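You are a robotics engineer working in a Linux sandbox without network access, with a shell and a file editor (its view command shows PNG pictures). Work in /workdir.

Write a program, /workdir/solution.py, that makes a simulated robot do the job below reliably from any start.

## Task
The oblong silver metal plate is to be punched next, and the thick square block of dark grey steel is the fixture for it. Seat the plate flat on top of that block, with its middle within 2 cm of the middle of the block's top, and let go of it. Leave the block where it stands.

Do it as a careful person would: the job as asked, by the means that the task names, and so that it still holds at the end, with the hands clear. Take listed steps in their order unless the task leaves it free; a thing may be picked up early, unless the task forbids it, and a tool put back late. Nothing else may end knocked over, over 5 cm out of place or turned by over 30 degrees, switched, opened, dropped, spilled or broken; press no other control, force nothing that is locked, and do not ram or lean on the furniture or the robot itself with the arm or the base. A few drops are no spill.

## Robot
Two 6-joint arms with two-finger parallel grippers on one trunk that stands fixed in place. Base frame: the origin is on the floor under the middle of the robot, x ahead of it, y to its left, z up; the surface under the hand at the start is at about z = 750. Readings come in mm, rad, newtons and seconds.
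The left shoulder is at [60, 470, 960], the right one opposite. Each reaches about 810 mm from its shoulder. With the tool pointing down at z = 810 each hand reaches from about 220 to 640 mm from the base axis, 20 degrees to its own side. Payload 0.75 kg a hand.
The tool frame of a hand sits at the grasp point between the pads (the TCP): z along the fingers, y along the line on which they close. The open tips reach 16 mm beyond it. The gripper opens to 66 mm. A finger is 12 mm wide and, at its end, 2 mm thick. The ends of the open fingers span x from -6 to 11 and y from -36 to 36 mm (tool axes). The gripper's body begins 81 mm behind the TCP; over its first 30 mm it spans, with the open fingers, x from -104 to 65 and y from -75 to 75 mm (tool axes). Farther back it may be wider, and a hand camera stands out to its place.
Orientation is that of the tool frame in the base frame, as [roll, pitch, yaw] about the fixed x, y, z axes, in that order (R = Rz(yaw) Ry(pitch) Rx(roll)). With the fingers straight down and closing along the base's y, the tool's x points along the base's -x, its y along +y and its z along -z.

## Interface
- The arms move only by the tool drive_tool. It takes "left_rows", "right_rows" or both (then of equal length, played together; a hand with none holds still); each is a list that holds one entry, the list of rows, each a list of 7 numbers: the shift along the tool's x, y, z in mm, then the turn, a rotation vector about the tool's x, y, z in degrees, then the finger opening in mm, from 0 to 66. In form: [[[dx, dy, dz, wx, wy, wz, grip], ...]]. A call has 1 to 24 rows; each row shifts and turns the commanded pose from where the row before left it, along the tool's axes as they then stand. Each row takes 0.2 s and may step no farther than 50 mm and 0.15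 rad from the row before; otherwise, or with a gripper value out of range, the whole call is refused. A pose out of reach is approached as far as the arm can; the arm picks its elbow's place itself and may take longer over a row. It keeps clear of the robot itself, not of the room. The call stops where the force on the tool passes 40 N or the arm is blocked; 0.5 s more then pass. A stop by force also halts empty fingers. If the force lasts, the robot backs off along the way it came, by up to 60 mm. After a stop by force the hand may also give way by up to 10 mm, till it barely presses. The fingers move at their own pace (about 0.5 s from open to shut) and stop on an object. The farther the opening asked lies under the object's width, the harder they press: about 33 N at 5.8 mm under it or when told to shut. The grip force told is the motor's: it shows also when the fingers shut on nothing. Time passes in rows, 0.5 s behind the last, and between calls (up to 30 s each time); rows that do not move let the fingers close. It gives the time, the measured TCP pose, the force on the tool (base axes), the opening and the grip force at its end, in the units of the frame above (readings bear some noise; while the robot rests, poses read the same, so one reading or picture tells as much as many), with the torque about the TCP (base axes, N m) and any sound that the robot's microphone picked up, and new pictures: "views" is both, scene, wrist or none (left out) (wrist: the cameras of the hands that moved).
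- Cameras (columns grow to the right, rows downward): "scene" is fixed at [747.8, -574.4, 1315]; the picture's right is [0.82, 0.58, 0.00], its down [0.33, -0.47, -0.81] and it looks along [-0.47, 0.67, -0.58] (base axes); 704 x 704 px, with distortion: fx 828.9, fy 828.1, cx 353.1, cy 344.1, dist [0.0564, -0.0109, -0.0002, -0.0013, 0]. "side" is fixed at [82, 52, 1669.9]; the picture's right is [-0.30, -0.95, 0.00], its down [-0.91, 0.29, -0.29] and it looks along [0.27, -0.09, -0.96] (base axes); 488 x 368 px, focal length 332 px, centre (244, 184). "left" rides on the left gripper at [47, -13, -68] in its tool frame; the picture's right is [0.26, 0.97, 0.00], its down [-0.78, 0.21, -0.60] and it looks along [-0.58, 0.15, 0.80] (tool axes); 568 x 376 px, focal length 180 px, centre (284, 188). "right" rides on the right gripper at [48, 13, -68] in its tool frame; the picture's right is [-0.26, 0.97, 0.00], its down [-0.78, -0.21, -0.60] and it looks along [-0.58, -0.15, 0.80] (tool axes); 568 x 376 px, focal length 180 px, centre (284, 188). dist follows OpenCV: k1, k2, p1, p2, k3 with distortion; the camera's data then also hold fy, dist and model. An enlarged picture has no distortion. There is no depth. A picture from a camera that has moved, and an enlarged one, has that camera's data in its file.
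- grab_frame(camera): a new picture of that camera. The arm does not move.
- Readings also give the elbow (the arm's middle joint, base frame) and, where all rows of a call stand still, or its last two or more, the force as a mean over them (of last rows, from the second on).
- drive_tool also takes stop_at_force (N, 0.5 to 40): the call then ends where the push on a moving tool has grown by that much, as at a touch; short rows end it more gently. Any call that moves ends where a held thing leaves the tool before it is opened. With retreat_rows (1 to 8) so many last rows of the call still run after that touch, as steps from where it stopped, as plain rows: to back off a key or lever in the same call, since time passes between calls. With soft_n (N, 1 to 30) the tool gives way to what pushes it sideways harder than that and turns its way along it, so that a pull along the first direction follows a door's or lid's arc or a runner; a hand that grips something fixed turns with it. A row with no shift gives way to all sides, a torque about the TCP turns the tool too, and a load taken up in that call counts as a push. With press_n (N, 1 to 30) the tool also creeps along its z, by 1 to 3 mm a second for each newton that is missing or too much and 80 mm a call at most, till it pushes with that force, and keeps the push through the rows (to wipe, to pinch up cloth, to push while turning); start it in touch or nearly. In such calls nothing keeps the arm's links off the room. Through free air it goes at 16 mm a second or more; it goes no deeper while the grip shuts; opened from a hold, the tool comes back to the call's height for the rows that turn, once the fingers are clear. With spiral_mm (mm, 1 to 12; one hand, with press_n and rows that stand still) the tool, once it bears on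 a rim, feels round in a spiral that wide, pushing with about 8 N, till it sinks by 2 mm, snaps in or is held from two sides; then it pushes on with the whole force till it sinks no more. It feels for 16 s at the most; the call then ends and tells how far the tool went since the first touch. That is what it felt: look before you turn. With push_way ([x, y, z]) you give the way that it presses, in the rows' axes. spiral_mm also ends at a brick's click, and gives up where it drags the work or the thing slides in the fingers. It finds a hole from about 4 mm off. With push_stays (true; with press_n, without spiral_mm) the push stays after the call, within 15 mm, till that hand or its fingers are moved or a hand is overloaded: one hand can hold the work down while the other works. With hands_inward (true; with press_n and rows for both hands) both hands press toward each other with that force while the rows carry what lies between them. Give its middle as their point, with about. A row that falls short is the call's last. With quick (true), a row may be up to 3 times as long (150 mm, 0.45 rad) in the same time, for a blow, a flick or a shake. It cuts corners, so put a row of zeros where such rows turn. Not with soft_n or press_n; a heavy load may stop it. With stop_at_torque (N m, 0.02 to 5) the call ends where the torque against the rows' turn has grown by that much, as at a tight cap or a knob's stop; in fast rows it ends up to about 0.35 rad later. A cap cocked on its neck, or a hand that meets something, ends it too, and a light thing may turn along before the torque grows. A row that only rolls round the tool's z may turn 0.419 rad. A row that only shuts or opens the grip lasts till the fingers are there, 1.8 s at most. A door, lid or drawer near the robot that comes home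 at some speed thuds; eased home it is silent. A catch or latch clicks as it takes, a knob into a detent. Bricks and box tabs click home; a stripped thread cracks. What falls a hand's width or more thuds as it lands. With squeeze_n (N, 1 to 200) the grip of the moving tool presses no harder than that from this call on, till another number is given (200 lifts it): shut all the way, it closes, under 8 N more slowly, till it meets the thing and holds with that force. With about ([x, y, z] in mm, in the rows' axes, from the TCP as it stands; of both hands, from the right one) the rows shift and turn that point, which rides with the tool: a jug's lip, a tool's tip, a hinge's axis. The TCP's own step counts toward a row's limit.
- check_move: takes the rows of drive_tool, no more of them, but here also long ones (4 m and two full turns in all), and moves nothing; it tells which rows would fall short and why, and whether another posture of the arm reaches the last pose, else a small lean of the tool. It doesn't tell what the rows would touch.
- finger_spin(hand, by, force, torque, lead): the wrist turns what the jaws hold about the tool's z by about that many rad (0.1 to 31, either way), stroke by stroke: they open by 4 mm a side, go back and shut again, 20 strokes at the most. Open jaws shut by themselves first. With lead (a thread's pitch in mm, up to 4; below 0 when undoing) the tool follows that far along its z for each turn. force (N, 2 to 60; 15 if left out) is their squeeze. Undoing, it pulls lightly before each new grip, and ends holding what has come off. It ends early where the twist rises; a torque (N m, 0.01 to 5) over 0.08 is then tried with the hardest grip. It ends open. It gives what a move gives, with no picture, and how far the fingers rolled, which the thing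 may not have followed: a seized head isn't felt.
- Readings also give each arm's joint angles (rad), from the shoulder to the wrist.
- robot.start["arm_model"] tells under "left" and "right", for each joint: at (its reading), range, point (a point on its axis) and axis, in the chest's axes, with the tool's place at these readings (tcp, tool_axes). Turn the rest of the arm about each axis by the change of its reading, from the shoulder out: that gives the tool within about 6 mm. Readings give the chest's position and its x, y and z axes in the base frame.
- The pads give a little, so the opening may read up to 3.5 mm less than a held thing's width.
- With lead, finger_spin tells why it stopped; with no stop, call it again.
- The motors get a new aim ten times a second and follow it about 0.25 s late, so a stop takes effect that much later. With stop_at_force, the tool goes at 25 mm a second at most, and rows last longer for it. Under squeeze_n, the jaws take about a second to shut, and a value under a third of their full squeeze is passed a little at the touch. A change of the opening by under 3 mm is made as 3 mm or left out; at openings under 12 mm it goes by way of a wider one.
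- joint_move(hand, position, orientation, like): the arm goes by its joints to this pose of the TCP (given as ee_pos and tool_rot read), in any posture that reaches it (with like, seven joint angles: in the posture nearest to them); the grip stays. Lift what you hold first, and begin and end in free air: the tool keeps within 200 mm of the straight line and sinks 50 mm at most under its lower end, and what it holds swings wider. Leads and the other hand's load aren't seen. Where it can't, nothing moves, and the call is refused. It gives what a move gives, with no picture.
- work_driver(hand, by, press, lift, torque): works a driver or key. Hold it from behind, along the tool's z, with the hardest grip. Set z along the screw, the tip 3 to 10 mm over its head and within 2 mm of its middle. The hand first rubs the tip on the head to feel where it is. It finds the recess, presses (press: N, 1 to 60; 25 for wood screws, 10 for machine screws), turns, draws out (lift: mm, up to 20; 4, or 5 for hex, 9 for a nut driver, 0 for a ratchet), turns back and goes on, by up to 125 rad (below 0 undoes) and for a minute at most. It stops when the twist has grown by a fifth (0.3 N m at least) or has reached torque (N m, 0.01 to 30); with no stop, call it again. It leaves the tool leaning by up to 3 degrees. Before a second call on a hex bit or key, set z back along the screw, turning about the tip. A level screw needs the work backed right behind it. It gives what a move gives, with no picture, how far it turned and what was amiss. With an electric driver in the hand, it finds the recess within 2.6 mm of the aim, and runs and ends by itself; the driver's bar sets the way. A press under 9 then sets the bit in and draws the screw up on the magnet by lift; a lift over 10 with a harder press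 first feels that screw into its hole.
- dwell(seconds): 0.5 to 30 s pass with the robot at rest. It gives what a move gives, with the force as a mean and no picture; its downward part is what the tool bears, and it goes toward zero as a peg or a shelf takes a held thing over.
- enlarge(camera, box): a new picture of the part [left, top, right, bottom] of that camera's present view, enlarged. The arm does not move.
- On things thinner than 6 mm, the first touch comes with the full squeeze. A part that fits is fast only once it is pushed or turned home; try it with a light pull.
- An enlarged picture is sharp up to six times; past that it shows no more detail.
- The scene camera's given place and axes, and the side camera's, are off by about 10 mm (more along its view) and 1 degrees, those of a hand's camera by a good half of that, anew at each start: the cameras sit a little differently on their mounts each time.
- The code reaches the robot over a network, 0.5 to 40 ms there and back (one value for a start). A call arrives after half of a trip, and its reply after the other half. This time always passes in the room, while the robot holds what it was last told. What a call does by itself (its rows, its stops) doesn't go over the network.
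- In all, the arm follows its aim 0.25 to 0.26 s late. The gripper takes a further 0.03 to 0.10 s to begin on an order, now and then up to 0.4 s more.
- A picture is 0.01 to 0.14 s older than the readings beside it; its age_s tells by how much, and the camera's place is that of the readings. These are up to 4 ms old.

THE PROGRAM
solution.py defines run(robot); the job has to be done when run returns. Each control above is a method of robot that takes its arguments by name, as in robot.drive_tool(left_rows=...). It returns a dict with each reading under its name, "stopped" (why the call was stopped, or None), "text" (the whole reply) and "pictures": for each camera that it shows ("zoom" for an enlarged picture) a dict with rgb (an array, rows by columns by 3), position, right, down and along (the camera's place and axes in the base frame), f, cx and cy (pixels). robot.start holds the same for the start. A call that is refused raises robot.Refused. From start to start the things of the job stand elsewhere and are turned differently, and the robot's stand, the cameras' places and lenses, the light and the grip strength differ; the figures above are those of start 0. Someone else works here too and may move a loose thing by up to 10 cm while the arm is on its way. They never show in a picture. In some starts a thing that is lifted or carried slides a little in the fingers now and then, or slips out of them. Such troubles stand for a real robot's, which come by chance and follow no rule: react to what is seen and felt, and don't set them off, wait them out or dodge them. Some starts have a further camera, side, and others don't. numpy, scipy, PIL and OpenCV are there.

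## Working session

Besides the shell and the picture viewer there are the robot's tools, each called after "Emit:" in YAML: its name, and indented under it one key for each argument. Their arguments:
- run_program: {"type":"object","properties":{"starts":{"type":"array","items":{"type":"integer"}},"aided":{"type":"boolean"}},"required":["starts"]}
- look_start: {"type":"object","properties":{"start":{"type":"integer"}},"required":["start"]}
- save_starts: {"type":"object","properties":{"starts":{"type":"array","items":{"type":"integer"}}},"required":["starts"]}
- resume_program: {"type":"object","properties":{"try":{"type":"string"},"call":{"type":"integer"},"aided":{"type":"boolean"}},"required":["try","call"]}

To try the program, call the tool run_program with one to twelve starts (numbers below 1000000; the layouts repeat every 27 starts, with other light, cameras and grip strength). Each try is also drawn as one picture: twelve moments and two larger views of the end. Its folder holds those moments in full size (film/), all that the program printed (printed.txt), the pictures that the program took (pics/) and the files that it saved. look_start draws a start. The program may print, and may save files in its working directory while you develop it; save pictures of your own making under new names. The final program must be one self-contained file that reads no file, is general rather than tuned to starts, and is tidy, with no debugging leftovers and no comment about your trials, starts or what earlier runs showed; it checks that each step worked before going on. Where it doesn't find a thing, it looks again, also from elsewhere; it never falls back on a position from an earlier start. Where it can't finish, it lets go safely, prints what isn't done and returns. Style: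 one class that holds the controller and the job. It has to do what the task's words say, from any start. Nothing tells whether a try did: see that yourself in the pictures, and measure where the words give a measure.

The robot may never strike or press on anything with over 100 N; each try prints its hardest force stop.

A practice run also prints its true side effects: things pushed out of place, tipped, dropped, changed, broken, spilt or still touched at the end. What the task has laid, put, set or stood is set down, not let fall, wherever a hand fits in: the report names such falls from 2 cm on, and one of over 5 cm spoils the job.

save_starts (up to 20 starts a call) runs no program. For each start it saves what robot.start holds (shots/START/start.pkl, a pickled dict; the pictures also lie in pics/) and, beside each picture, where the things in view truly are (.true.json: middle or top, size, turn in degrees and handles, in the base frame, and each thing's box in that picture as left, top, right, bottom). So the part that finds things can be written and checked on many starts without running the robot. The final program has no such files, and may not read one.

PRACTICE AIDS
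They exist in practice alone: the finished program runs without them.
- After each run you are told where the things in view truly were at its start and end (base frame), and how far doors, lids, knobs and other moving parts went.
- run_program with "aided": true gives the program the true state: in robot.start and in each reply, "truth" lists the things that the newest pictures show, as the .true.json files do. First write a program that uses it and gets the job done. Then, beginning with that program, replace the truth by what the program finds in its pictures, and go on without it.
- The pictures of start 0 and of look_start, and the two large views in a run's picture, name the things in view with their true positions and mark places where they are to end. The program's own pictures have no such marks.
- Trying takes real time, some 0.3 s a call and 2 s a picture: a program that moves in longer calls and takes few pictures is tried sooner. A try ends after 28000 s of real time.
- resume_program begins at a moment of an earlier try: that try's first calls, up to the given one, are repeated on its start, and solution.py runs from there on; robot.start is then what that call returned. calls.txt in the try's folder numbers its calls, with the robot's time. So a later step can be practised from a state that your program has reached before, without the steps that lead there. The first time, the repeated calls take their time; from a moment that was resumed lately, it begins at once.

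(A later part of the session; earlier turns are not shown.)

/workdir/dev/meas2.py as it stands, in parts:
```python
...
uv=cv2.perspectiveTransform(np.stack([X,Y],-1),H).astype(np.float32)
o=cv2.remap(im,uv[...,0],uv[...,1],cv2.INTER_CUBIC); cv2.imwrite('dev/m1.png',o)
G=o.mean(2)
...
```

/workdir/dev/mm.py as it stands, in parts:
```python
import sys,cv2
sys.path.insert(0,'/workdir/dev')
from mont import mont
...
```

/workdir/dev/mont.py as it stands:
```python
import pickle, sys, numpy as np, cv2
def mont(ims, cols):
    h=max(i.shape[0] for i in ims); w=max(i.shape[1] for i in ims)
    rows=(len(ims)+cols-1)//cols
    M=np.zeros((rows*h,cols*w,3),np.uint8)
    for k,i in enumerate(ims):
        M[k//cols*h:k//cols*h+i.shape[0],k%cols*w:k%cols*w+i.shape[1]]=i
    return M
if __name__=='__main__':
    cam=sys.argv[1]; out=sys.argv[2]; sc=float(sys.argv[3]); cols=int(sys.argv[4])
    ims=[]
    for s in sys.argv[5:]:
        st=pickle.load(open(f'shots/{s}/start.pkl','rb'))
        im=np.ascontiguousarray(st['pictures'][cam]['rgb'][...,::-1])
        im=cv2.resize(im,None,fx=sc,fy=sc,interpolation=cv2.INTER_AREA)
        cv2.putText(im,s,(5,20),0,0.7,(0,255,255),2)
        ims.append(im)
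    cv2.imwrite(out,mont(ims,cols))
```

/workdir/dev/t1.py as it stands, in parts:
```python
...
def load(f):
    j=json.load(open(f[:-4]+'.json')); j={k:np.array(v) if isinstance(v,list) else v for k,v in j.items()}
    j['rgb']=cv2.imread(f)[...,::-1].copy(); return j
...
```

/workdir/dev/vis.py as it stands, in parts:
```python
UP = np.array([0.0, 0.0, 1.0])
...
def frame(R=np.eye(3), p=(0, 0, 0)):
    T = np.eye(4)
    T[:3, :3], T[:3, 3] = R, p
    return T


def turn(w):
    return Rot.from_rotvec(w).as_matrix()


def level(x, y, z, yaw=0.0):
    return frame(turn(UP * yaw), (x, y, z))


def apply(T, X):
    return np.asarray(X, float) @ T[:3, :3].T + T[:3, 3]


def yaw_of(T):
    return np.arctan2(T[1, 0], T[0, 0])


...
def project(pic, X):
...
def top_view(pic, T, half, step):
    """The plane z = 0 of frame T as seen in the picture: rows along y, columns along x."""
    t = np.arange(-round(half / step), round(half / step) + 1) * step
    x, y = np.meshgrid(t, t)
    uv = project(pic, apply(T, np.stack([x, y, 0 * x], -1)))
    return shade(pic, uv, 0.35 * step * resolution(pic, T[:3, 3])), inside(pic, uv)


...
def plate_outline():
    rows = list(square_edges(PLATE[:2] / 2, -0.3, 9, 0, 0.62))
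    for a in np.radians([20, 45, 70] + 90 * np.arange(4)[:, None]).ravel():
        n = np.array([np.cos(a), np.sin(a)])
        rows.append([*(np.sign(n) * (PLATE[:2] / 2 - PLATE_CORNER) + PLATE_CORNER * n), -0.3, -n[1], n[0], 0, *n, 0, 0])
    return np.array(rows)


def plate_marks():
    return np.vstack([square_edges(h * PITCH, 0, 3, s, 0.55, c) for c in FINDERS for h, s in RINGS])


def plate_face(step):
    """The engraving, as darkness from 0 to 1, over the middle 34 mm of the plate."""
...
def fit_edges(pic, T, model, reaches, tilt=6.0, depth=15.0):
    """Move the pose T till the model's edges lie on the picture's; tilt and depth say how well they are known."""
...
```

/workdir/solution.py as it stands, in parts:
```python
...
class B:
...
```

```bash
cd /workdir; cat > dev/head.py <<'E'
import cv2
import numpy as np
from scipy.ndimage import gaussian_filter1d
from scipy.spatial.transform import Rotation as Rot
np.set_printoptions(precision=2, suppress=True, linewidth=200)

E
cat > dev/ctl.py <<'E'


HANDS = ("left", "right")
JOINTS = [0, 1, 3, 4, 5, 6]
TIP = np.array([5.0, 0.0, 16.0])
LAG = np.array([[-3, -30, -2, -4, -12, -4], [3, 7, 10, 4, 0, 4]]) * 1e-3


def tool_axes(heading, lean):
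    return turn(UP * heading) @ turn([0, -lean, 0]) @ np.diag([-1.0, 1.0, -1.0])


def difference(A, B):
    """Shift and turn, in base axes, that take pose B to pose A."""
    return np.r_[A[:3, 3] - B[:3, 3], Rot.from_matrix(A[:3, :3] @ B[:3, :3].T).as_rotvec()]


def match_face(pic, T, half, step=0.5, yaws=(0,), scales=(0.9, 1, 1.1)):
    face = -plate_face(step); best = (-1, None)
    for a in yaws:
        for sx in scales:
            for sy in scales:
                M = T @ level(0, 0, 0, a)
                v, ok = top_view(pic, M @ np.diag([sx, sy, 1, 1]), half + 17, step)
                r = cv2.matchTemplate(v, face, cv2.TM_CCOEFF_NORMED)
                _, m, _, (x, y) = cv2.minMaxLoc(r); c = (len(r) - 1) / 2
                if m > best[0]: best = (m, M @ level((x - c) * step * sx, (y - c) * step * sy, 0))
    return best


class Ctl:
    def __init__(self, robot):
        self.robot, self.now = robot, robot.start
        self.pictures = dict(robot.start["pictures"])
        self.truth = {t['name']: t for t in robot.start.get('truth', [])}
        self.model, self.aim, self.lag, self.grip, self.mount = {}, {}, {}, {}, {}
        chest = frame(np.array(self.now["chest axes"]).T, self.now["chest position"])
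        for hand in HANDS:
            m = self.now["arm_model"][hand]
            axes = np.array(m["axis"])[JOINTS] @ chest[:3, :3].T
            self.model[hand] = dict(
                at=np.array(m["at"])[JOINTS], range=np.array(m["range"])[JOINTS],
                points=apply(chest, m["point"])[JOINTS], axes=axes / np.linalg.norm(axes, axis=1, keepdims=True),
                tool=chest @ frame(Rot.from_matrix(np.array(m["tool_axes"]).T).as_matrix(), m["tcp"]))
            self.aim[hand] = self.model[hand]["at"].copy()
            self.lag[hand] = LAG.copy()
            self.grip[hand] = 66.0
            p = self.pictures[hand]
            self.mount[hand] = np.linalg.inv(self.pose(hand)) @ frame(np.stack([p["right"], p["down"], p["along"]], 1), p["position"])
        self.log = []

    def pose(self, hand):
        return frame(Rot.from_euler("xyz", self.now[hand + "_tool_rot"]).as_matrix(), self.now[hand + "_ee_pos"])

    def forward(self, hand, q):
        m, T, axes, points = self.model[hand], np.eye(4), [], []
        for axis, point, R in zip(m["axes"], m["points"], turn(m["axes"] * (q - m["at"])[:, None])):
            axes.append(T[:3, :3] @ axis)
            points.append(apply(T, point))
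            T = T @ frame(R, point - R @ point)
        T = T @ m["tool"]
        return T, np.vstack([np.cross(axes, T[:3, 3] - np.array(points)).T, np.array(axes).T])

    def inverse(self, hand, T, q):
        for _ in range(40):
            F, J = self.forward(hand, q)
            e = difference(T, F)
            if abs(e[:3]).max() < 0.01 and abs(e[3:]).max() < 1e-4:
                return q
            step = np.linalg.lstsq(J, e, rcond=None)[0]
            q = q + step * min(1, 0.3 / abs(step).max())
        return None

    def joints(self, hand):
        read = np.array(self.now[hand + "_joint angles"])[JOINTS]
        F, J = self.forward(hand, read)
        w = np.array([1, 1, 1, 200, 200, 200])
        J = J * w[:, None]
        return read + np.linalg.solve(J.T @ J + 200 ** 2 * np.eye(6), J.T @ (w * difference(self.pose(hand), F)))

    def note(self, o):
        for t in o.get('truth', []): self.truth[t['name']] = t

    def send(self, hand, aims, **options):
        rows, T = [], self.forward(hand, self.aim[hand])[0]
        q = self.aim[hand]
        for aim in aims:
            e = difference(self.forward(hand, aim)[0], T)
            n = int(max(np.linalg.norm(e[:3]) / 36, np.linalg.norm(e[3:]) / 0.11, abs(aim - q).max() / 0.12)) + 1
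            for k in range(1, n + 1):
                F = self.forward(hand, q + (aim - q) * k / n)[0]
                D = np.linalg.inv(T) @ F
                rows.append([*D[:3, 3].tolist(), *Rot.from_matrix(D[:3, :3]).as_rotvec(degrees=True).tolist(), float(self.grip[hand])])
                T = F
            q = aim
        for i in range(0, len(rows), 24):
            self.now = self.robot.drive_tool(**{hand + "_rows": [rows[i:i + 24]]}, **options)
            self.note(self.now)
            if self.now["stopped"]:
                print('STOPPED', self.now['stopped'])
                self.aim[hand] = self.joints(hand)
                return False
        self.aim[hand] = q
        return True

    def follow(self, hand, path, learn=True):
        """Lead the joints along the path, each one's aim ahead of it by what its friction takes."""
        start = q = self.joints(hand)
        lag, ahead, aims, way = self.lag[hand], self.aim[hand] - q, [], np.zeros(6, int)
        for goal in path:
            new = np.where(abs(goal - q) > 4e-4, np.sign(goal - q), 0).astype(int)
            wanted = np.where(new > 0, lag[1], np.where(new < 0, lag[0], ahead))
            if abs(wanted - ahead).max() > 0.012:
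                aims.append(q + wanted)
            aims.append(goal + wanted)
            way, ahead, q = np.where(new != 0, new, way), wanted, goal
        if not self.send(hand, aims + [aims[-1]]):
            return False
        end = self.joints(hand)
        behind = self.aim[hand] - end
        if learn:
            for j in np.nonzero(way)[0]:
                k = int(way[j] > 0)
                lag[k, j] += (0.7 if j < 3 else 0.4) * (behind[j] - lag[k, j])
        e = difference(self.forward(hand, end)[0], self.forward(hand, q)[0])
        print('  mv', way, 'dq', ((q - start) * 1e3).round(), 'e', (behind * 1e3).round(), 'miss', e[:3].round(1), np.degrees(e[3:]).round(1), 'F', self.now[hand + '_ft_force'])
        return True

    def seed(self, hand, T):
        m = self.model[hand]
        d, d0 = T[:3, 3] - m["points"][0], m["tool"][:3, 3] - m["points"][0]
        waist = m["at"][0] + m["axes"][0][2] * (np.arctan2(d[1], d[0]) - np.arctan2(d0[1], d0[0]))
        return np.array([waist, 0.6, 1.3, 0.0, 1.0, 0.0])

    def swing(self, hand, T):
        q = self.inverse(hand, T, self.seed(hand, T))
        return self.follow(hand, [q])

    def line(self, hand, T, step=15, **k):
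        q = self.joints(hand)
        A = self.forward(hand, q)[0]
        e = difference(T, A)
        n = int(max(np.linalg.norm(e[:3]) / step, np.linalg.norm(e[3:]) / 0.1)) + 1
        path = []
        for i in range(1, n + 1):
            q = self.inverse(hand, frame(turn(e[3:] * i / n) @ A[:3, :3], A[:3, 3] + e[:3] * i / n), q)
            path.append(q)
        return self.follow(hand, path, **k)

    def set_grip(self, hand, opening, **k):
        self.grip[hand] = opening
        self.send(hand, [self.aim[hand]] * 2, **k)
        print('grip', opening, self.now[hand + '_opening'], self.now[hand + '_finger_force'])

    def view(self, camera):
        pic = self.pictures[camera]
        if camera in HANDS:
            C = self.pose(camera) @ self.mount[camera]
            pic = dict(pic, right=C[:3, 0], down=C[:3, 1], along=C[:3, 2], position=C[:3, 3])
        return pic

    def zoom(self, camera, X, radius, tag=''):
        view = self.view(camera)
        h, w = view["rgb"].shape[:2]
        uv = project(view, X + radius * np.array([[1, 0, 0], [-1, 0, 0], [0, 1, 0], [0, -1, 0], [.7, .7, 0], [-.7, .7, 0], [.7, -.7, 0], [-.7, -.7, 0]]))
        part = np.clip((np.ptp(uv, axis=0) / (w, h)).max(), 1 / 6, 1)
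        half = part * np.array([w, h]) / 2
        mid = np.clip((uv.min(0) + uv.max(0)) / 2, half, (w, h) - half)
        o = self.robot.enlarge(camera=camera, box=[int(round(v)) for v in (*(mid - half), *(mid + half))])
        self.note(o)
        pic = o["pictures"]["zoom"]
        self.log.append(dict(tag=tag, cam=camera, pic=pic, truth=dict(self.truth), now={k: v for k, v in self.now.items() if k not in ('pictures', 'text', 'truth')}))
        return pic

    def tp(s):
        t = s.truth['oblong blank backup plate']; b = s.truth['steel punching block']
        print('TRUE plate', t['centre'], t['yaw'], t['tilt'], t['foot_top_z'], 'block', b['centre'], b['yaw'])

    def see_plate(self, hand, T, half, tag=''):
        pic = self.zoom(hand, T[:3, 3], 28 + half, tag)
        m, T = match_face(pic, T, half, yaws=np.radians([-5, 0, 5]))
        marks, out = plate_marks(), plate_outline()
        T, hit, seen = fit_edges(pic, T, lambda T: np.vstack([marks, out]), (2, 1.2, 0.8, 0.5))
        T, hit, seen = fit_edges(pic, T, lambda T: marks, (0.5, 0.4), 20, 50)
        print('plate', tag, round(m, 2), hit.mean().round(2), T[:3, 3], np.degrees(Rot.from_matrix(T[:3, :3]).as_euler('ZYX')))
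        return T
E
cat > dev/e3.py <<'E'
import pickle
def run(robot):
    s=Ctl(robot)
    try: job(s)
    finally: pickle.dump(s.log,open('log.pkl','wb'))
def job(s):
    tp=s.truth['oblong blank backup plate']; tb=s.truth['steel punching block']
    P=level(*tp['centre'][:2],755,np.radians(tp['yaw'])); Bk=level(*tb['centre'][:2],770,np.radians(tb['yaw']))
    h='right' if P[1,3]<100 else 'left'; o='left' if h=='right' else 'right'; sg=1 if o=='left' else -1
    s.zoom('scene',P[:3,3],70,'sp'); s.zoom('scene',Bk[:3,3],90,'sb')
    if abs(s.pose(o)[1,3])<470: s.swing(o,frame(tool_axes(0,0),(390,470*sg,1000)))
    S=s.model[h]['points'][1]
    def head(T):
        r=np.arctan2(*(T[:2,3]-S[:2])[::-1]); a=yaw_of(T)
        return a+np.round((r-a)/(np.pi/2))*np.pi/2
    def at(T,hd,lean,z):
        R=tool_axes(hd-yaw_of(T),lean)
        return T@frame(R,np.array([0,0,z])-R@TIP)
    lean=np.radians(30 if h=='right' else 10)
    hb=head(Bk); hp=head(P)
    s.swing(h,at(Bk,hb,lean,150))
    s.zoom(h,Bk[:3,3],90,'b150')
    s.line(h,at(Bk,hb,lean,80))
    s.zoom(h,Bk[:3,3],70,'b80')
    s.line(h,at(Bk,hb,0 if h=='left' else lean,150))
    s.swing(h,frame(tool_axes(np.radians(70*sg),0),(320,-150*sg,900)))
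    for g in(66,40,10,66):
        s.set_grip(h,g)
        s.zoom(h,apply(s.pose(h),[0,0,16]),50,f'f{g}')
    s.swing(h,at(P,hp,lean,110))
    P=s.see_plate(h,P,35,'p110')
    for z in(40,12,5):
        s.line(h,at(P,hp,lean,z))
        P=s.see_plate(h,P,10,f'p{z}')
    s.line(h,at(P,hp,lean,-6),step=4,learn=False)
    P=s.see_plate(h,P,10,'down')
    s.set_grip(h,0)
    P=s.see_plate(h,P,10,'shut'); s.tp()
    H=np.linalg.inv(s.pose(h))@P
    print('in hand',H[:3,3])
    s.line(h,level(0,0,45)@s.pose(h),step=8)
    P=s.see_plate(h,s.pose(h)@H,10,'lifted'); s.tp()
    H=np.linalg.inv(s.pose(h))@P
    print('in hand',H[:3,3])
    G=Bk@level(0,0,0,yaw_of(P)+hb-hp-yaw_of(Bk))
    s.line(h,level(0,0,45)@G@np.linalg.inv(H),step=30)
    s.zoom(h,Bk[:3,3],70,'c45'); s.tp()
    for z in(20,10):
        s.line(h,level(0,0,z)@G@np.linalg.inv(H),step=8)
        s.zoom(h,Bk[:3,3],60,f'c{z}'); s.tp()
    s.line(h,level(0,0,0)@G@np.linalg.inv(H),step=4,learn=False)
    s.zoom(h,Bk[:3,3],60,f'c0'); s.tp()
    s.set_grip(h,52)
    s.zoom(h,Bk[:3,3],60,f'open'); s.tp()
    s.line(h,level(0,0,70)@s.pose(h),step=8)
    s.zoom(h,Bk[:3,3],60,f'after'); s.tp()
    s.swing(h,frame(tool_axes(0,0),(390,-470*sg,1000)))
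    s.zoom('scene',Bk[:3,3],70,'sa')
E
cat dev/head.py dev/vis.py dev/ctl.py dev/e3.py > solution.py
```

```text
(no output)
```

Emit:
run_program:
  starts: [7]
  aided: true

```text
start 7: the program ran to its end; ended at 49 s after 45 calls; force stops 0; side effects: none; picture: runs/006_start7/film.png
truly, at the start (base frame, mm): oblong blank backup plate middle [583.0, -48.0, 753.0], turned 143.0 degrees; punching block seat top [339.0, 137.0, 767.0], turned 41.0 degrees; steel punching block middle [339.0, 137.0, 760.0], turned -49.0 degrees; touchscreen wallet side button middle [481.0, -107.0, 757.0], slid to -0.0 (shut 0.0, open 0.0); black touchscreen wallet middle [516.0, -137.0, 756.0], turned -169.0 degrees; red display wedge middle [444.0, 15.0, 759.0], turned 180.0 degrees; orange opening pick middle [527.0, -104.0, 751.0], turned 176.0 degrees; laminated guide board middle [507.0, 330.0, 752.0], turned 180.0 degrees; round power plug middle [509.0, -235.0, 755.0], turned 90.0 degrees; clear usb dongle middle [558.0, -77.0, 755.0], turned 68.0 degrees; cased miner reset button middle [606.0, 50.0, 778.0], slid to -0.0 (shut 0.0, open 1.0); handwritten note card middle [595.0, -129.0, 751.0], turned -176.0 degrees; cased miner page button middle [623.0, 55.0, 778.0], slid to -0.0 (shut 0.0, open 1.0); cased miner middle [640.0, 88.0, 772.0], turned -165.0 degrees; cased miner fan middle [661.0, 94.0, 784.0], turned to 0.0 degrees (shut 0.0, open 360.0); grey node computer middle [637.0, 342.0, 772.0], turned 178.0 degrees
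truly, at the end (base frame, mm): oblong blank backup plate middle [341.0, 134.0, 772.0], turned 131.0 degrees; punching block seat top [339.0, 137.0, 767.0], turned 41.0 degrees; chip card reader middle [500.0, -516.0, 771.0], turned 180.0 degrees; white charging plug middle [511.0, -435.0, 754.0], turned 90.0 degrees; centre punch tip middle [473.0, 595.0, 758.0], slid to -0.0 (shut 0.0, open 12.0); rubber stamp middle [460.0, -630.0, 790.0], turned -90.0 degrees; laminated guide board middle [507.0, 330.0, 752.0], turned 180.0 degrees; automatic centre punch middle [533.0, 595.0, 758.0], turned 180.0 degrees; teal chip card middle [620.0, -530.0, 753.0], turned 180.0 degrees; blue card tray middle [620.0, -530.0, 756.0], turned 180.0 degrees; white charging lead middle [622.0, -390.0, 753.0]; round power plug middle [509.0, -235.0, 755.0], turned 90.0 degrees; grey plate tray middle [640.0, 535.0, 757.0], turned 180.0 degrees; grey node computer middle [637.0, 342.0, 772.0], turned 178.0 degrees; round power lead middle [622.0, -281.0, 753.0]; voucher card middle [615.0, -660.0, 751.0], turned 180.0 degrees
truly, parts that move: touchscreen wallet side button slides from 0 (shut) to 0 (open) mm: -0 at the start, -0 to -0 on the way, -0 at the end; cased miner reset button slides from 0 (shut) to 1 (open) mm: -0 at the start, -0 to -0 on the way, -0 at the end; cased miner page button slides from 0 (shut) to 1 (open) mm: -0 at the start, -0 to -0 on the way, -0 at the end; cased miner fan turns from 0 (shut) to 360 (open) degrees: 0 at the start, 0 to 0 on the way, 0 at the end; centre punch tip slides from 0 (shut) to 12 (open) mm: -0 at the start, -0 to -0 on the way, -0 at the end; wallet on key slides from 0 (shut) to 1 (open) mm: -0 at the start, -0 to -0 on the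 way, -0 at the end; wallet ok key slides from 0 (shut) to 1 (open) mm: -0 at the start, -0 to -0 on the way, -0 at the end; wallet down key slides from 0 (shut) to 1 (open) mm: -0 at the start, -0 to -0 on the way, -0 at the end
 [580.9  -45.18 748.47] [143.9    2.53   0.92]
  mv [ 1  1  1  0 -1 -1] dq [  1.  13.  14.   0. -15.  -6.] e [  1.   5.  20.  -2. -13.  -2.] miss [-0.   0.6  0.1] [0.1 0.  0.1] F [7.9, 4.3, 4.3]
plate p5 0.65 1.0 [580.1  -45.12 748.16] [143.96   2.46   1.02]
  mv [ 0  1  1  1 -1 -1] dq [ -1.  19.   2.   2. -18.  -3.] e [ 0. 18. 13.  7. -7. -7.] miss [1.1 1.4 6.9] [ 0.4 -0.5 -0.2] F [8.9, 5.4, 10.3]
plate down 0.67 1.0 [580.19 -44.63 748.03] [144.01   2.44   1.03]
grip 0 39.3 32.9
plate shut 0.59 1.0 [581.65 -45.96 748.29] [144.13   2.64   1.05]
TRUE plate [585.0, -50.0, 753.0] 143.0 0 [751.0, 755.0] block [339.0, 137.0, 760.0] -49.0
in hand [ 7.25 -0.3  15.83]
  mv [ 0 -1 -1 -1  1  1] dq [  0. -78.  -2. -14.  79.  19.] e [  2. -39.  -9.  -5.   5.   5.] miss [ -3.8  -1.1 -11.1] [-0.5  1.   0. ] F [5.4, 4.6, -8.5]
plate lifted 0.59 1.0 [577.69 -46.98 782.15] [144.17   2.1    1.94]
TRUE plate [581.0, -50.0, 787.0] 143.0 1 [784.0, 790.0] block [339.0, 137.0, 760.0] -49.0
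in hand [ 7.06 -0.33 15.84]
  mv [ 1  1 -1 -1  1  1] dq [ 559.  -29.  -44. -468.  111. 1009.] e [  0.   5.   1.   8. -13.   3.] miss [ 1.  -1.5  1.9] [-0.7 -0.4 -0.2] F [-11.4, -31.6, 1.2]
TRUE plate [342.0, 131.0, 819.0] 131.0 2 [816.0, 823.0] block [339.0, 137.0, 760.0] -49.0
  mv [ 0  1  1 -1 -1  1] dq [ -1.  36.  22.  -5. -65.  21.] e [  0.   7.  11.   8. -10.   4.] miss [ 0.1 -1.4 -1.2] [-0.3 -0.2  0.1] F [2.7, 8.4, 5.4]
TRUE plate [341.0, 132.0, 791.0] 131.0 3 [788.0, 795.0] block [339.0, 137.0, 760.0] -49.0
  mv [ 0  1 -1  0 -1  1] dq [ -0.  18.  -5.  -0. -16.   9.] e [ -0.   3.  -2.   7. -14.   8.] miss [-0.6 -0.9 -2.7] [-0.4  0.1  0.2] F [-10.6, -27.8, 4.1]
TRUE plate [341.0, 132.0, 780.0] 131.0 3 [776.0, 784.0] block [339.0, 137.0, 760.0] -49.0
  mv [ 0  1  0 -1 -1  1] dq [ -0.  14.   0.  -7. -19.  13.] e [-0.  4. -1.  4. -9.  9.] miss [-0.1  1.1  0.9] [ 0.2 -0.1  0.2] F [-8.4, -19.5, 5.1]
TRUE plate [341.0, 134.0, 773.0] 131.0 3 [770.0, 777.0] block [339.0, 137.0, 760.0] -49.0
grip 52 52.4 0.1
TRUE plate [341.0, 134.0, 772.0] 131.0 5 [767.0, 776.0] block [339.0, 137.0, 760.0] -49.0
  mv [ 0 -1 -1  1  1 -1] dq [ -0. -99. -45.  42. 136. -64.] e [ -2. -45.   3.  12.  -4.  -5.] miss [ 0.3 -0.  -4.2] [-0.4 -0.2 -0. ] F [-2.0, -4.9, -7.9]
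TRUE plate [341.0, 134.0, 772.0] 131.0 5 [767.0, 776.0] block [339.0, 137.0, 760.0] -49.0
  mv [-1 -1  1  1  1 -1] dq [-1217. -1042.  1069.   325.   434.  -642.] e [  5. -15.  -2. -16.  10.  11.] miss [-2.6  1.9  4.3] [ 1.3 -1.4  0.1] F [11.1, 1.2, 0.3]
```

```bash
cd /workdir; head -32 runs/006_start7/printed.txt; cat > dev/showlog.py <<'E'
import sys,pickle,cv2,numpy as np
sys.path.insert(0,'/workdir/dev')
from mont import mont
log=pickle.load(open(sys.argv[1]+'/log.pkl','rb')); ims=[]
for l in log:
    if l['tag'] in sys.argv[2:]:
        im=np.ascontiguousarray(l['pic']['rgb'][...,::-1])
        if im.shape[0]>400: im=cv2.resize(im,(376,376),interpolation=cv2.INTER_AREA)
        cv2.putText(im,l['tag'],(5,16),0,0.6,(0,255,255),2); ims.append(im)
cv2.imwrite('dev/m1.png',mont(ims,3))
E
python3 dev/showlog.py runs/006_start7 b150 b80 f66 f40 f10 down c45 c10 open after sa
```

```text
  mv [-1 -1  1  0 -1 -1] dq [-681. -431.  421.    0.   -3. -679.] e [  7. -14.   2. -12.   1.  12.] miss [-0.2  1.   2.8] [-0.6 -1.2 -0.2] F [13.9, -1.0, 4.1]
  mv [ 1  1 -1 -1 -1 -1] dq [ 431.  511. -682. -259. -299. -238.] e [ -1.  10. -12.   5.  -5.  -5.] miss [-1.   0.4 -0.9] [-0.2 -0.5  0.2] F [-11.7, -31.6, -4.7]
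  mv [-1  1  1 -1 -1  1] dq [  -4.   27.  178.  -23. -197.   65.] e [ -3.   6.  16.   4. -10.   8.] miss [1.  0.5 0.1] [-0.1 -0.3  0.2] F [3.2, 8.7, 6.2]
  mv [ 0  1 -1  1  1 -1] dq [   0.  -27. -182.   36.  203.  -62.] e [ -3.  -3. -23.  13.   8.  -9.] miss [  0.8  -1.5 -10.7] [-0.9 -0.1 -0.1] F [-9.9, -24.5, -7.4]
  mv [-1 -1  1  1 -1 -1] dq [-326. -648. 1134.  270.  -44. -882.] e [ -6. -25.  14.  10.  -4.  -9.] miss [0.2 1.7 2.3] [ 0.4 -0.5  0.1] F [11.9, 15.3, -1.1]
grip 66 65.9 0.1
grip 40 40.1 0.2
grip 10 10.1 0.2
grip 66 65.7 0.0
  mv [-1  1 -1  1 -1 -1] dq [-253.  644. -960.  175. -172.  -20.] e [ -3.  10. -11.   1.  -5.   0.] miss [ 2.6  1.3 10.4] [ 0.9 -0.9  0.2] F [-25.7, -18.1, -0.3]
plate p110 0.46 0.6 [584.76 -50.28 745.84] [143.74   1.43   0.18]
  mv [ 1  1  1 -1 -1 -1] dq [   7.  102.   98.  -10. -183.  -22.] e [  2.   6.  17.  -0. -16.  -0.] miss [-0.3 -1.3 -0.5] [-0.2  0.3  0.2] F [1.4, -0.2, 4.7]
plate p40 0.64 1.0 [580.83 -46.45 747.45] [143.84   2.48   1.1 ]
  mv [ 1  1 -1 -1 -1  1] dq [ 18.  48.  -9. -37. -40.  32.] e [  2.   7.   4.  -1. -12.   1.] miss [3.3 2.9 6.5] [ 0.7 -0.6 -0.2] F [-19.1, -15.5, 5.2]
plate p12 0.71 1.0 [580.9  -45.18 748.47] [143.9    2.53   0.92]
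  mv [ 1  1  1  0 -1 -1] dq [  1.  13.  14.   0. -15.  -6.] e [  1.   5.  20.  -2. -13.  -2.] miss [-0.   0.6  0.1] [0.1 0.  0.1] F [7.9, 4.3, 4.3]
plate p5 0.65 1.0 [580.1  -45.12 748.16] [143.96   2.46   1.02]
  mv [ 0  1  1  1 -1 -1] dq [ -1.  19.   2.   2. -18.  -3.] e [ 0. 18. 13.  7. -7. -7.] miss [1.1 1.4 6.9] [ 0.4 -0.5 -0.2] F [8.9, 5.4, 10.3]
plate down 0.67 1.0 [580.19 -44.63 748.03] [144.01   2.44   1.03]
grip 0 39.3 32.9
plate shut 0.59 1.0 [581.65 -45.96 748.29] [144.13   2.64   1.05]
TRUE plate [585.0, -50.0, 753.0] 143.0 0 [751.0, 755.0] block [339.0, 137.0, 760.0] -49.0
in hand [ 7.25 -0.3  15.83]
  mv [ 0 -1 -1 -1  1  1] dq [  0. -78.  -2. -14.  79.  19.] e [  2. -39.  -9.  -5.   5.   5.] miss [ -3.8  -1.1 -11.1] [-0.5  1.   0. ] F [5.4, 4.6, -8.5]
plate lifted 0.59 1.0 [577.69 -46.98 782.15] [144.17   2.1    1.94]
TRUE plate [581.0, -50.0, 787.0] 143.0 1 [784.0, 790.0] block [339.0, 137.0, 760.0] -49.0
in hand [ 7.06 -0.33 15.84]
  mv [ 1  1 -1 -1  1  1] dq [ 559.  -29.  -44. -468.  111. 1009.] e [  0.   5.   1.   8. -13.   3.] miss [ 1.  -1.5  1.9] [-0.7 -0.4 -0.2] F [-11.4, -31.6, 1.2]
TRUE plate [342.0, 131.0, 819.0] 131.0 2 [816.0, 823.0] block [339.0, 137.0, 760.0] -49.0
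  mv [ 0  1  1 -1 -1  1] dq [ -1.  36.  22.  -5. -65.  21.] e [  0.   7.  11.   8. -10.   4.] miss [ 0.1 -1.4 -1.2] [-0.3 -0.2  0.1] F [2.7, 8.4, 5.4]
TRUE plate [341.0, 132.0, 791.0] 131.0 3 [788.0, 795.0] block [339.0, 137.0, 760.0] -49.0
  mv [ 0  1 -1  0 -1  1] dq [ -0.  18.  -5.  -0. -16.   9.] e [ -0.   3.  -2.   7. -14.   8.] miss [-0.6 -0.9 -2.7] [-0.4  0.1  0.2] F [-10.6, -27.8, 4.1]
```

View /workdir/dev/m1.png

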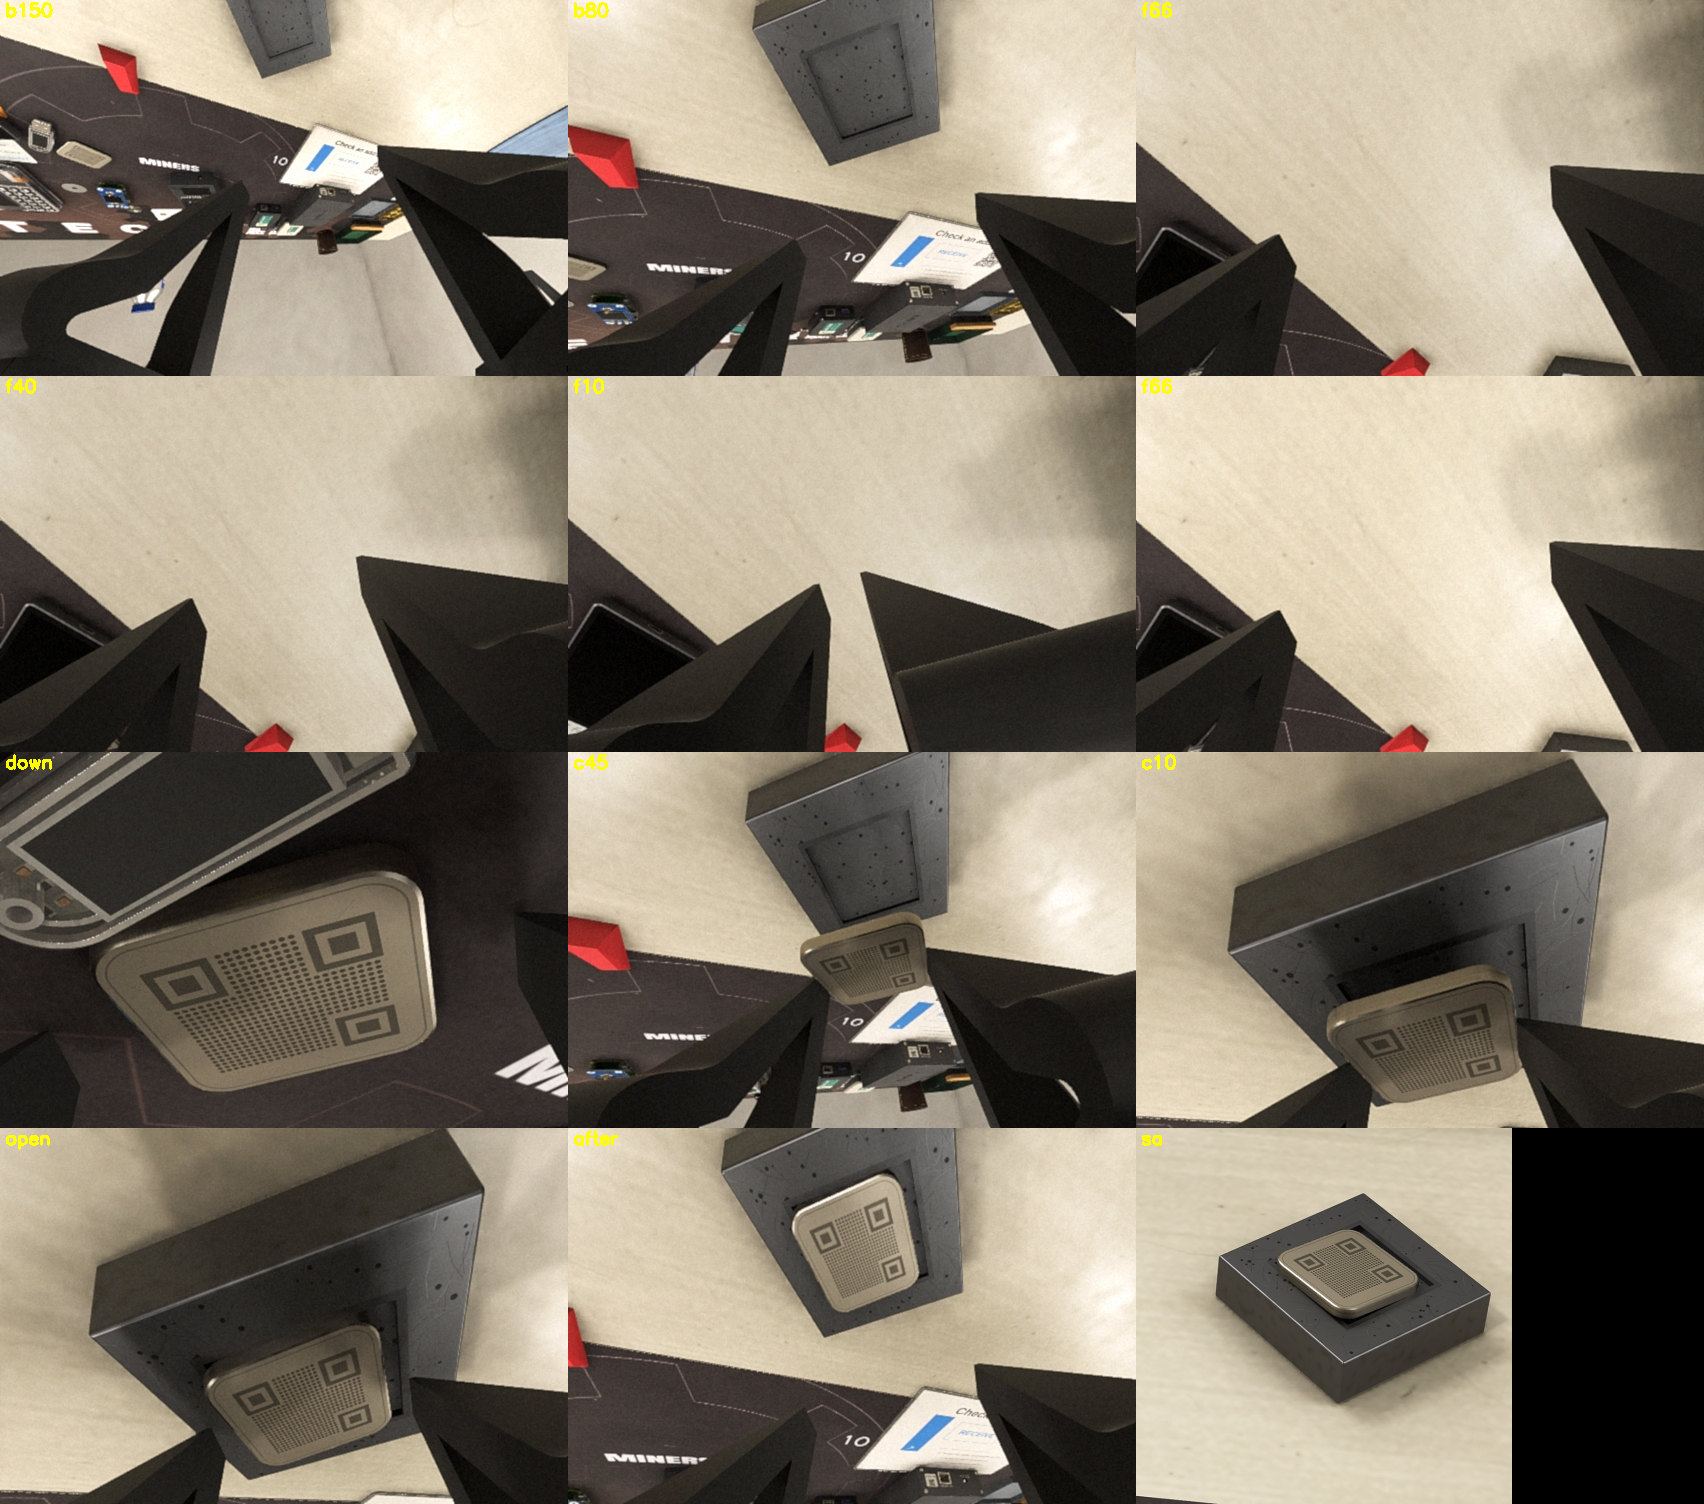

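```bash
cd /workdir; cat > dev/t3.py <<'E'
exec(open('dev/t1.py').read().split("if __name__")[0])
log=pickle.load(open('runs/006_start7/log.pkl','rb'))
L={}
for l in log: L.setdefault(l['tag'],l)
rays={}
for tag in('f66','f40','f10'):
    l=L[tag]; p=l['pic']; g=p['rgb'].mean(2)
    T=frame(Rot.from_euler('xyz',l['now']['right_tool_rot']).as_matrix(),l['now']['right_ee_pos'])
    big=cv2.resize(g.astype(np.float32),None,fx=4,fy=4,interpolation=cv2.INTER_CUBIC)
    m=(big<115).astype(np.uint8)
    cs,_=cv2.findContours(m,cv2.RETR_EXTERNAL,cv2.CHAIN_APPROX_NONE)
    for c in cs:
        if cv2.contourArea(c)>50000:
            a=cv2.approxPolyDP(c,4,True)[:,0]
            print(tag,l['now']['right_opening'],[tuple(np.round((x+.5)/4,1).tolist()) for x in a if 400<x[0]<2260 and x[1]<1500])
    print(p['f'],p['cx'],p['cy'],apply(np.linalg.inv(T),p['position']))
E
python3 dev/t3.py
```

```text
f66 65.9 [(414.6, 166.9), (416.6, 206.6), (431.4, 165.6)]
f66 65.9 [(264.6, 373.4), (270.4, 370.4), (271.9, 370.9), (268.9, 374.9), (266.6, 373.9), (272.9, 372.4), (275.1, 374.4), (280.6, 373.6), (278.4, 374.4), (276.1, 371.6), (278.6, 370.4), (277.9, 368.4), (281.1, 370.6), (280.1, 371.9), (282.4, 371.4), (293.9, 363.4), (281.1, 350.6), (276.1, 348.1), (258.9, 361.4), (159.9, 278.4), (158.6, 275.1), (160.4, 265.4), (143.4, 234.6), (138.1, 235.6), (121.4, 244.4), (118.6, 243.1)]
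395.5 285.1 287.8 [ 48.17  13.34 -68.31]
f40 40.1 [(356.4, 181.6), (361.9, 219.6), (416.9, 356.4), (414.1, 361.4), (411.9, 360.6), (409.9, 362.6), (410.6, 366.4), (408.6, 369.9), (402.6, 373.1), (405.1, 374.4), (506.9, 200.6), (363.6, 179.9)]
f40 40.1 [(255.4, 374.6), (293.4, 362.4), (277.1, 347.6), (259.4, 359.6), (256.9, 359.6), (199.6, 311.6), (207.1, 255.9), (192.4, 222.6), (186.1, 223.9), (131.6, 253.9)]
f40 40.1 [(556.9, 0.1), (552.4, 6.6), (549.1, 3.4), (548.1, 6.6), (550.1, 7.9), (547.4, 10.6), (547.4, 15.9), (549.4, 16.4), (545.6, 19.6), (538.6, 19.1), (537.4, 20.4), (538.6, 24.9), (535.4, 27.6), (533.4, 31.9), (532.4, 30.4), (532.1, 33.1), (530.4, 34.4), (527.6, 32.1), (528.4, 35.1), (526.4, 34.4), (522.6, 38.4), (528.4, 39.4), (527.6, 42.4), (525.1, 42.6), (525.6, 44.6), (523.6, 45.6), (522.1, 44.4), (523.9, 40.6), (521.4, 41.9), (521.4, 40.4), (519.6, 40.4), (518.6, 42.6), (522.1, 43.4), (519.9, 44.6), (520.1, 48.1), (511.6, 51.4), (514.1, 54.4), (513.1, 56.4), (515.4, 55.1), (517.4, 57.4), (516.6, 58.6), (519.1, 58.9), (520.6, 56.6), (521.9, 60.1), (525.6, 61.6), (525.4, 63.9), (519.4, 60.6), (520.1, 63.6), (517.4, 64.6), (516.9, 66.9), (518.6, 65.1), (520.4, 65.6), (520.4, 69.6), (524.4, 64.9), (525.9, 65.4), (523.1, 70.6), (518.9, 73.4), (521.1, 76.9), (523.4, 75.9), (522.1, 72.9), (524.6, 73.4), (525.6, 68.9), (527.1, 70.9), (526.4, 73.1), (530.4, 73.1), (529.4, 75.9), (527.4, 75.1), (527.9, 76.9), (532.1, 77.4), (531.6, 79.4), (530.4, 78.4), (529.1, 79.6), (530.6, 81.4), (529.4, 84.4), (526.9, 85.1), (528.4, 86.6), (524.6, 86.6), (525.4, 90.4), (526.6, 91.1), (527.6, 88.9), (529.4, 90.4), (529.4, 85.4), (531.6, 82.4), (534.6, 81.9), (537.4, 84.6), (535.6, 84.4), (535.6, 85.9), (539.6, 85.4), (541.4, 86.6), (536.9, 87.6), (537.1, 92.1), (534.9, 93.9), (537.1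, 92.1), (540.4, 93.1), (537.9, 94.1), (539.4, 95.4), (537.9, 102.1), (540.4, 103.1), (540.1, 105.9), (542.9, 104.1), (542.1, 108.9), (545.1, 107.4), (544.4, 108.6), (546.6, 110.4), (544.6, 112.4), (546.4, 113.4), (546.1, 117.6), (547.6, 111.4), (551.1, 110.9), (549.9, 109.6), (550.9, 106.9), (552.9, 107.6), (554.1, 111.1), (552.4, 112.4), (552.9, 116.6), (549.4, 115.9), (549.6, 117.9), (547.1, 119.4), (549.4, 120.1), (548.6, 122.1), (550.9, 123.1), (549.9, 126.9), (556.1, 127.1), (555.6, 125.1), (551.4, 123.4), (552.9, 119.4), (549.6, 118.6), (556.4, 116.1), (555.4, 122.1), (558.9, 128.1), (557.1, 129.9), (558.4, 131.4), (561.4, 131.1), (560.1, 136.9), (562.1, 138.6), (561.6, 141.9), (563.6, 144.4), (563.4, 146.9), (561.4, 147.9), (562.9, 153.6), (559.6, 156.9), (561.6, 159.9), (562.4, 156.1), (564.6, 160.4)]
395.5 285.1 287.8 [ 48.14  13.15 -67.83]
f10 10.1 [(292.6, 197.1), (491.1, 253.9), (449.9, 239.6), (298.1, 195.6)]
f10 10.1 [(257.9, 373.4), (264.4, 372.6), (260.1, 374.4), (261.4, 374.4), (265.1, 374.6), (267.4, 370.9), (283.1, 372.4), (285.6, 373.9), (288.4, 373.9), (293.6, 362.4), (277.4, 347.6), (270.6, 350.6), (259.1, 359.6), (257.9, 358.4), (262.6, 242.1), (251.4, 208.4), (244.1, 209.9), (153.4, 267.4), (148.9, 268.9)]
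f10 10.1 [(555.9, 0.1), (554.1, 3.6), (555.1, 5.9), (551.6, 4.1), (546.6, 10.1), (547.6, 15.6), (543.4, 19.4), (544.9, 21.6), (541.9, 21.6), (540.9, 19.1), (537.9, 20.6), (537.1, 18.6), (537.9, 22.6), (535.6, 23.4), (536.9, 27.6), (534.9, 29.1), (535.9, 32.9), (534.1, 31.6), (527.1, 34.4), (525.9, 44.6), (523.9, 45.1), (523.1, 42.1), (518.6, 46.9), (517.6, 51.4), (516.6, 49.9), (515.6, 51.4), (512.9, 50.4), (515.4, 52.9), (520.1, 49.6), (521.6, 51.4), (519.1, 54.1), (520.1, 55.4), (522.6, 54.9), (525.4, 58.1), (528.1, 56.6), (527.9, 59.6), (531.1, 62.6), (528.6, 65.4), (530.1, 66.4), (529.1, 68.1), (525.4, 66.4), (526.9, 69.9), (524.9, 71.6), (527.4, 73.1), (527.4, 70.6), (529.4, 68.6), (530.9, 69.1), (530.1, 71.4), (533.6, 72.6), (531.4, 76.6), (533.1, 76.4), (533.9, 80.6), (538.1, 79.1), (539.4, 82.6), (541.6, 83.4), (542.6, 80.6), (544.4, 80.4), (545.9, 87.6), (543.6, 90.4), (541.4, 90.4), (540.6, 92.6), (539.6, 90.4), (538.4, 90.6), (538.6, 100.9), (540.1, 102.1), (538.9, 103.6), (541.9, 105.1), (543.1, 108.1), (545.4, 107.9), (545.9, 111.6), (543.6, 111.6), (545.4, 114.1), (546.1, 112.1), (549.4, 111.1), (554.1, 113.4), (551.9, 116.6), (553.4, 114.9), (555.1, 116.1), (554.9, 124.4), (552.6, 125.6), (551.6, 123.9), (549.4, 129.1), (555.1, 126.4), (558.1, 130.9), (561.9, 132.4), (562.4, 134.1), (559.4, 137.4), (561.4, 138.1), (562.4, 144.6), (563.9, 145.9), (562.4, 149.6), (560.4, 149.4), (559.1, 151.1), (562.9, 155.4)]
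395.5 285.1 287.8 [ 48.14  13.15 -67.93]
```

```bash
cd /workdir; cat > dev/t3.py <<'E'
exec(open('dev/t1.py').read().split("if __name__")[0])
from scipy.optimize import least_squares
log=pickle.load(open('runs/006_start7/log.pkl','rb'))
L={}
for l in log: L.setdefault(l['tag'],l)
obs={'f66':dict(Rn=(414.6,166.9),Rf=(416.6,206.6),Ln=(143.4,234.6),Lf=(160.4,265.4),Lo=(138.1,235.6)),
'f40':dict(Rn=(356.4,181.6),Rf=(361.9,219.6),Ln=(192.4,222.6),Lf=(207.1,255.9),Lo=(186.1,223.9)),
'f10':dict(Rn=(292.6,197.1),Ln=(251.4,208.4),Lf=(262.6,242.1),Lo=(244.1,209.9))}
for k,sg in(('Rn',1),('Rf',1),('Ln',-1),('Lf',-1),('Lo',-1)):
    def f(x):
        r=[]
        for tag,o in obs.items():
            if k in o:
                l=L[tag];T=frame(Rot.from_euler('xyz',l['now']['right_tool_rot']).as_matrix(),l['now']['right_ee_pos'])
                r+=list(project(l['pic'],apply(T,x+[0,sg*l['now']['right_opening']/2,0]))+.5-o[k])
        return r
    r=least_squares(f,np.array([0,0,16.])); print(k,r.x,np.abs(r.fun).max())
ims=[]
for tag in('f66','f40'):
    im=L[tag]['pic']['rgb'][...,::-1]; im=(255*(im/255)**0.55).astype(np.uint8); ims.append(cv2.resize(im,None,fx=1.5,fy=1.5))
cv2.imwrite('dev/m1.png',np.hstack(ims))
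E
python3 dev/t3.py
```

```text
Rn [11.18  0.12 17.68] 0.6838031757499152
Rf [ 2.08 -0.29 16.42] 0.4863969041745122
Ln [10.9   0.19 18.17] 0.5058905295235547
Lf [ 1.13 -0.01 18.59] 0.34689518692212573
Lo [10.47 -1.88 19.36] 0.4499320441816508
```

View /workdir/dev/m1.png

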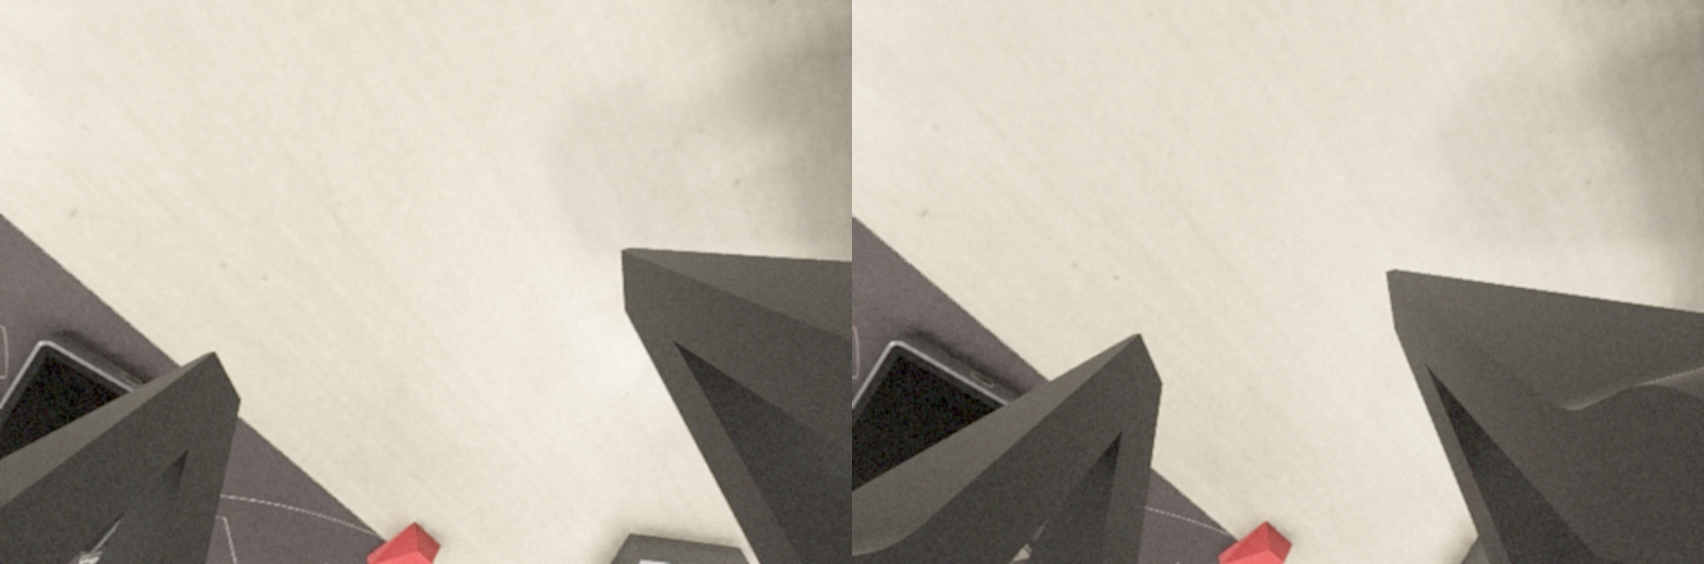

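```bash
cd /workdir; cat > dev/t3.py <<'E'
exec(open('dev/t1.py').read().split("if __name__")[0])
log=pickle.load(open('runs/006_start7/log.pkl','rb'))
L={}
for l in log: L.setdefault(l['tag'],l)
def ray(tag,u):
    l=L[tag];p=l['pic'];T=frame(Rot.from_euler('xyz',l['now']['right_tool_rot']).as_matrix(),l['now']['right_ee_pos'])
    d=p['along']+(u[0]-p['cx'])/p['f']*p['right']+(u[1]-p['cy'])/p['f']*p['down']
    return T[:3,:3].T@d
def direction(lines):
    N=[np.cross(ray(t,a),ray(t,b)) for t,a,b in lines]; N=np.array(N); N/=np.linalg.norm(N,axis=1,keepdims=True)
    u,s,v=np.linalg.svd(N); d=v[-1]; return d/-d[2],s
def line(tag,p0,p1):
    g=L[tag]['pic']['rgb'].mean(2).astype(np.float32)
    p0,p1=np.array(p0,float),np.array(p1,float); t=(p1-p0)/np.linalg.norm(p1-p0); n=np.array([-t[1],t[0]])
    pts=[]
    for s in np.linspace(.1,.95,20):
        o=np.arange(-8,8,.25); uv=(p0+s*(p1-p0)+o[:,None]*n-.5).astype(np.float32)
        pr=cv2.remap(g,uv[None,:,0],uv[None,:,1],cv2.INTER_LINEAR)[0]; d=abs(np.gradient(gaussian_filter1d(pr,3)))**3
        pts.append(p0+s*(p1-p0)+(d@o)/d.sum()*n)
    pts=np.array(pts); c=pts.mean(0); u,s,v=np.linalg.svd(pts-c); 
    return tag,c-40*v[0],c+40*v[0]
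print('R ridge',direction([line('f66',(421,165),(560,174)),line('f40',(363,180),(507,200)),line('f10',(298,195.6),(450,239.6))]))
print('L ridge',direction([line('f40',(186,224),(132,254)),line('f10',(244,210),(153,267)),line('f66',(138,235.6),(121,244.4))]))
print('R far',direction([line('f66',(416.6,206.6),(490,355)),line('f40',(362,219.6),(417,356))]))
print('L far',direction([line('f40',(207,256),(199.6,311)),line('f10',(262.6,242),(258,358))]))
E
python3 dev/t3.py
```

```text
R ridge (array([ 0.2 ,  0.45, -1.  ]), array([1.72, 0.16, 0.  ]))
L ridge (array([ 0.22, -0.4 , -1.  ]), array([1.73, 0.08, 0.  ]))
R far (array([-0.37,  0.1 , -1.  ]), array([1.41, 0.12]))
L far (array([-0.36, -0.11, -1.  ]), array([1.41, 0.12]))
```

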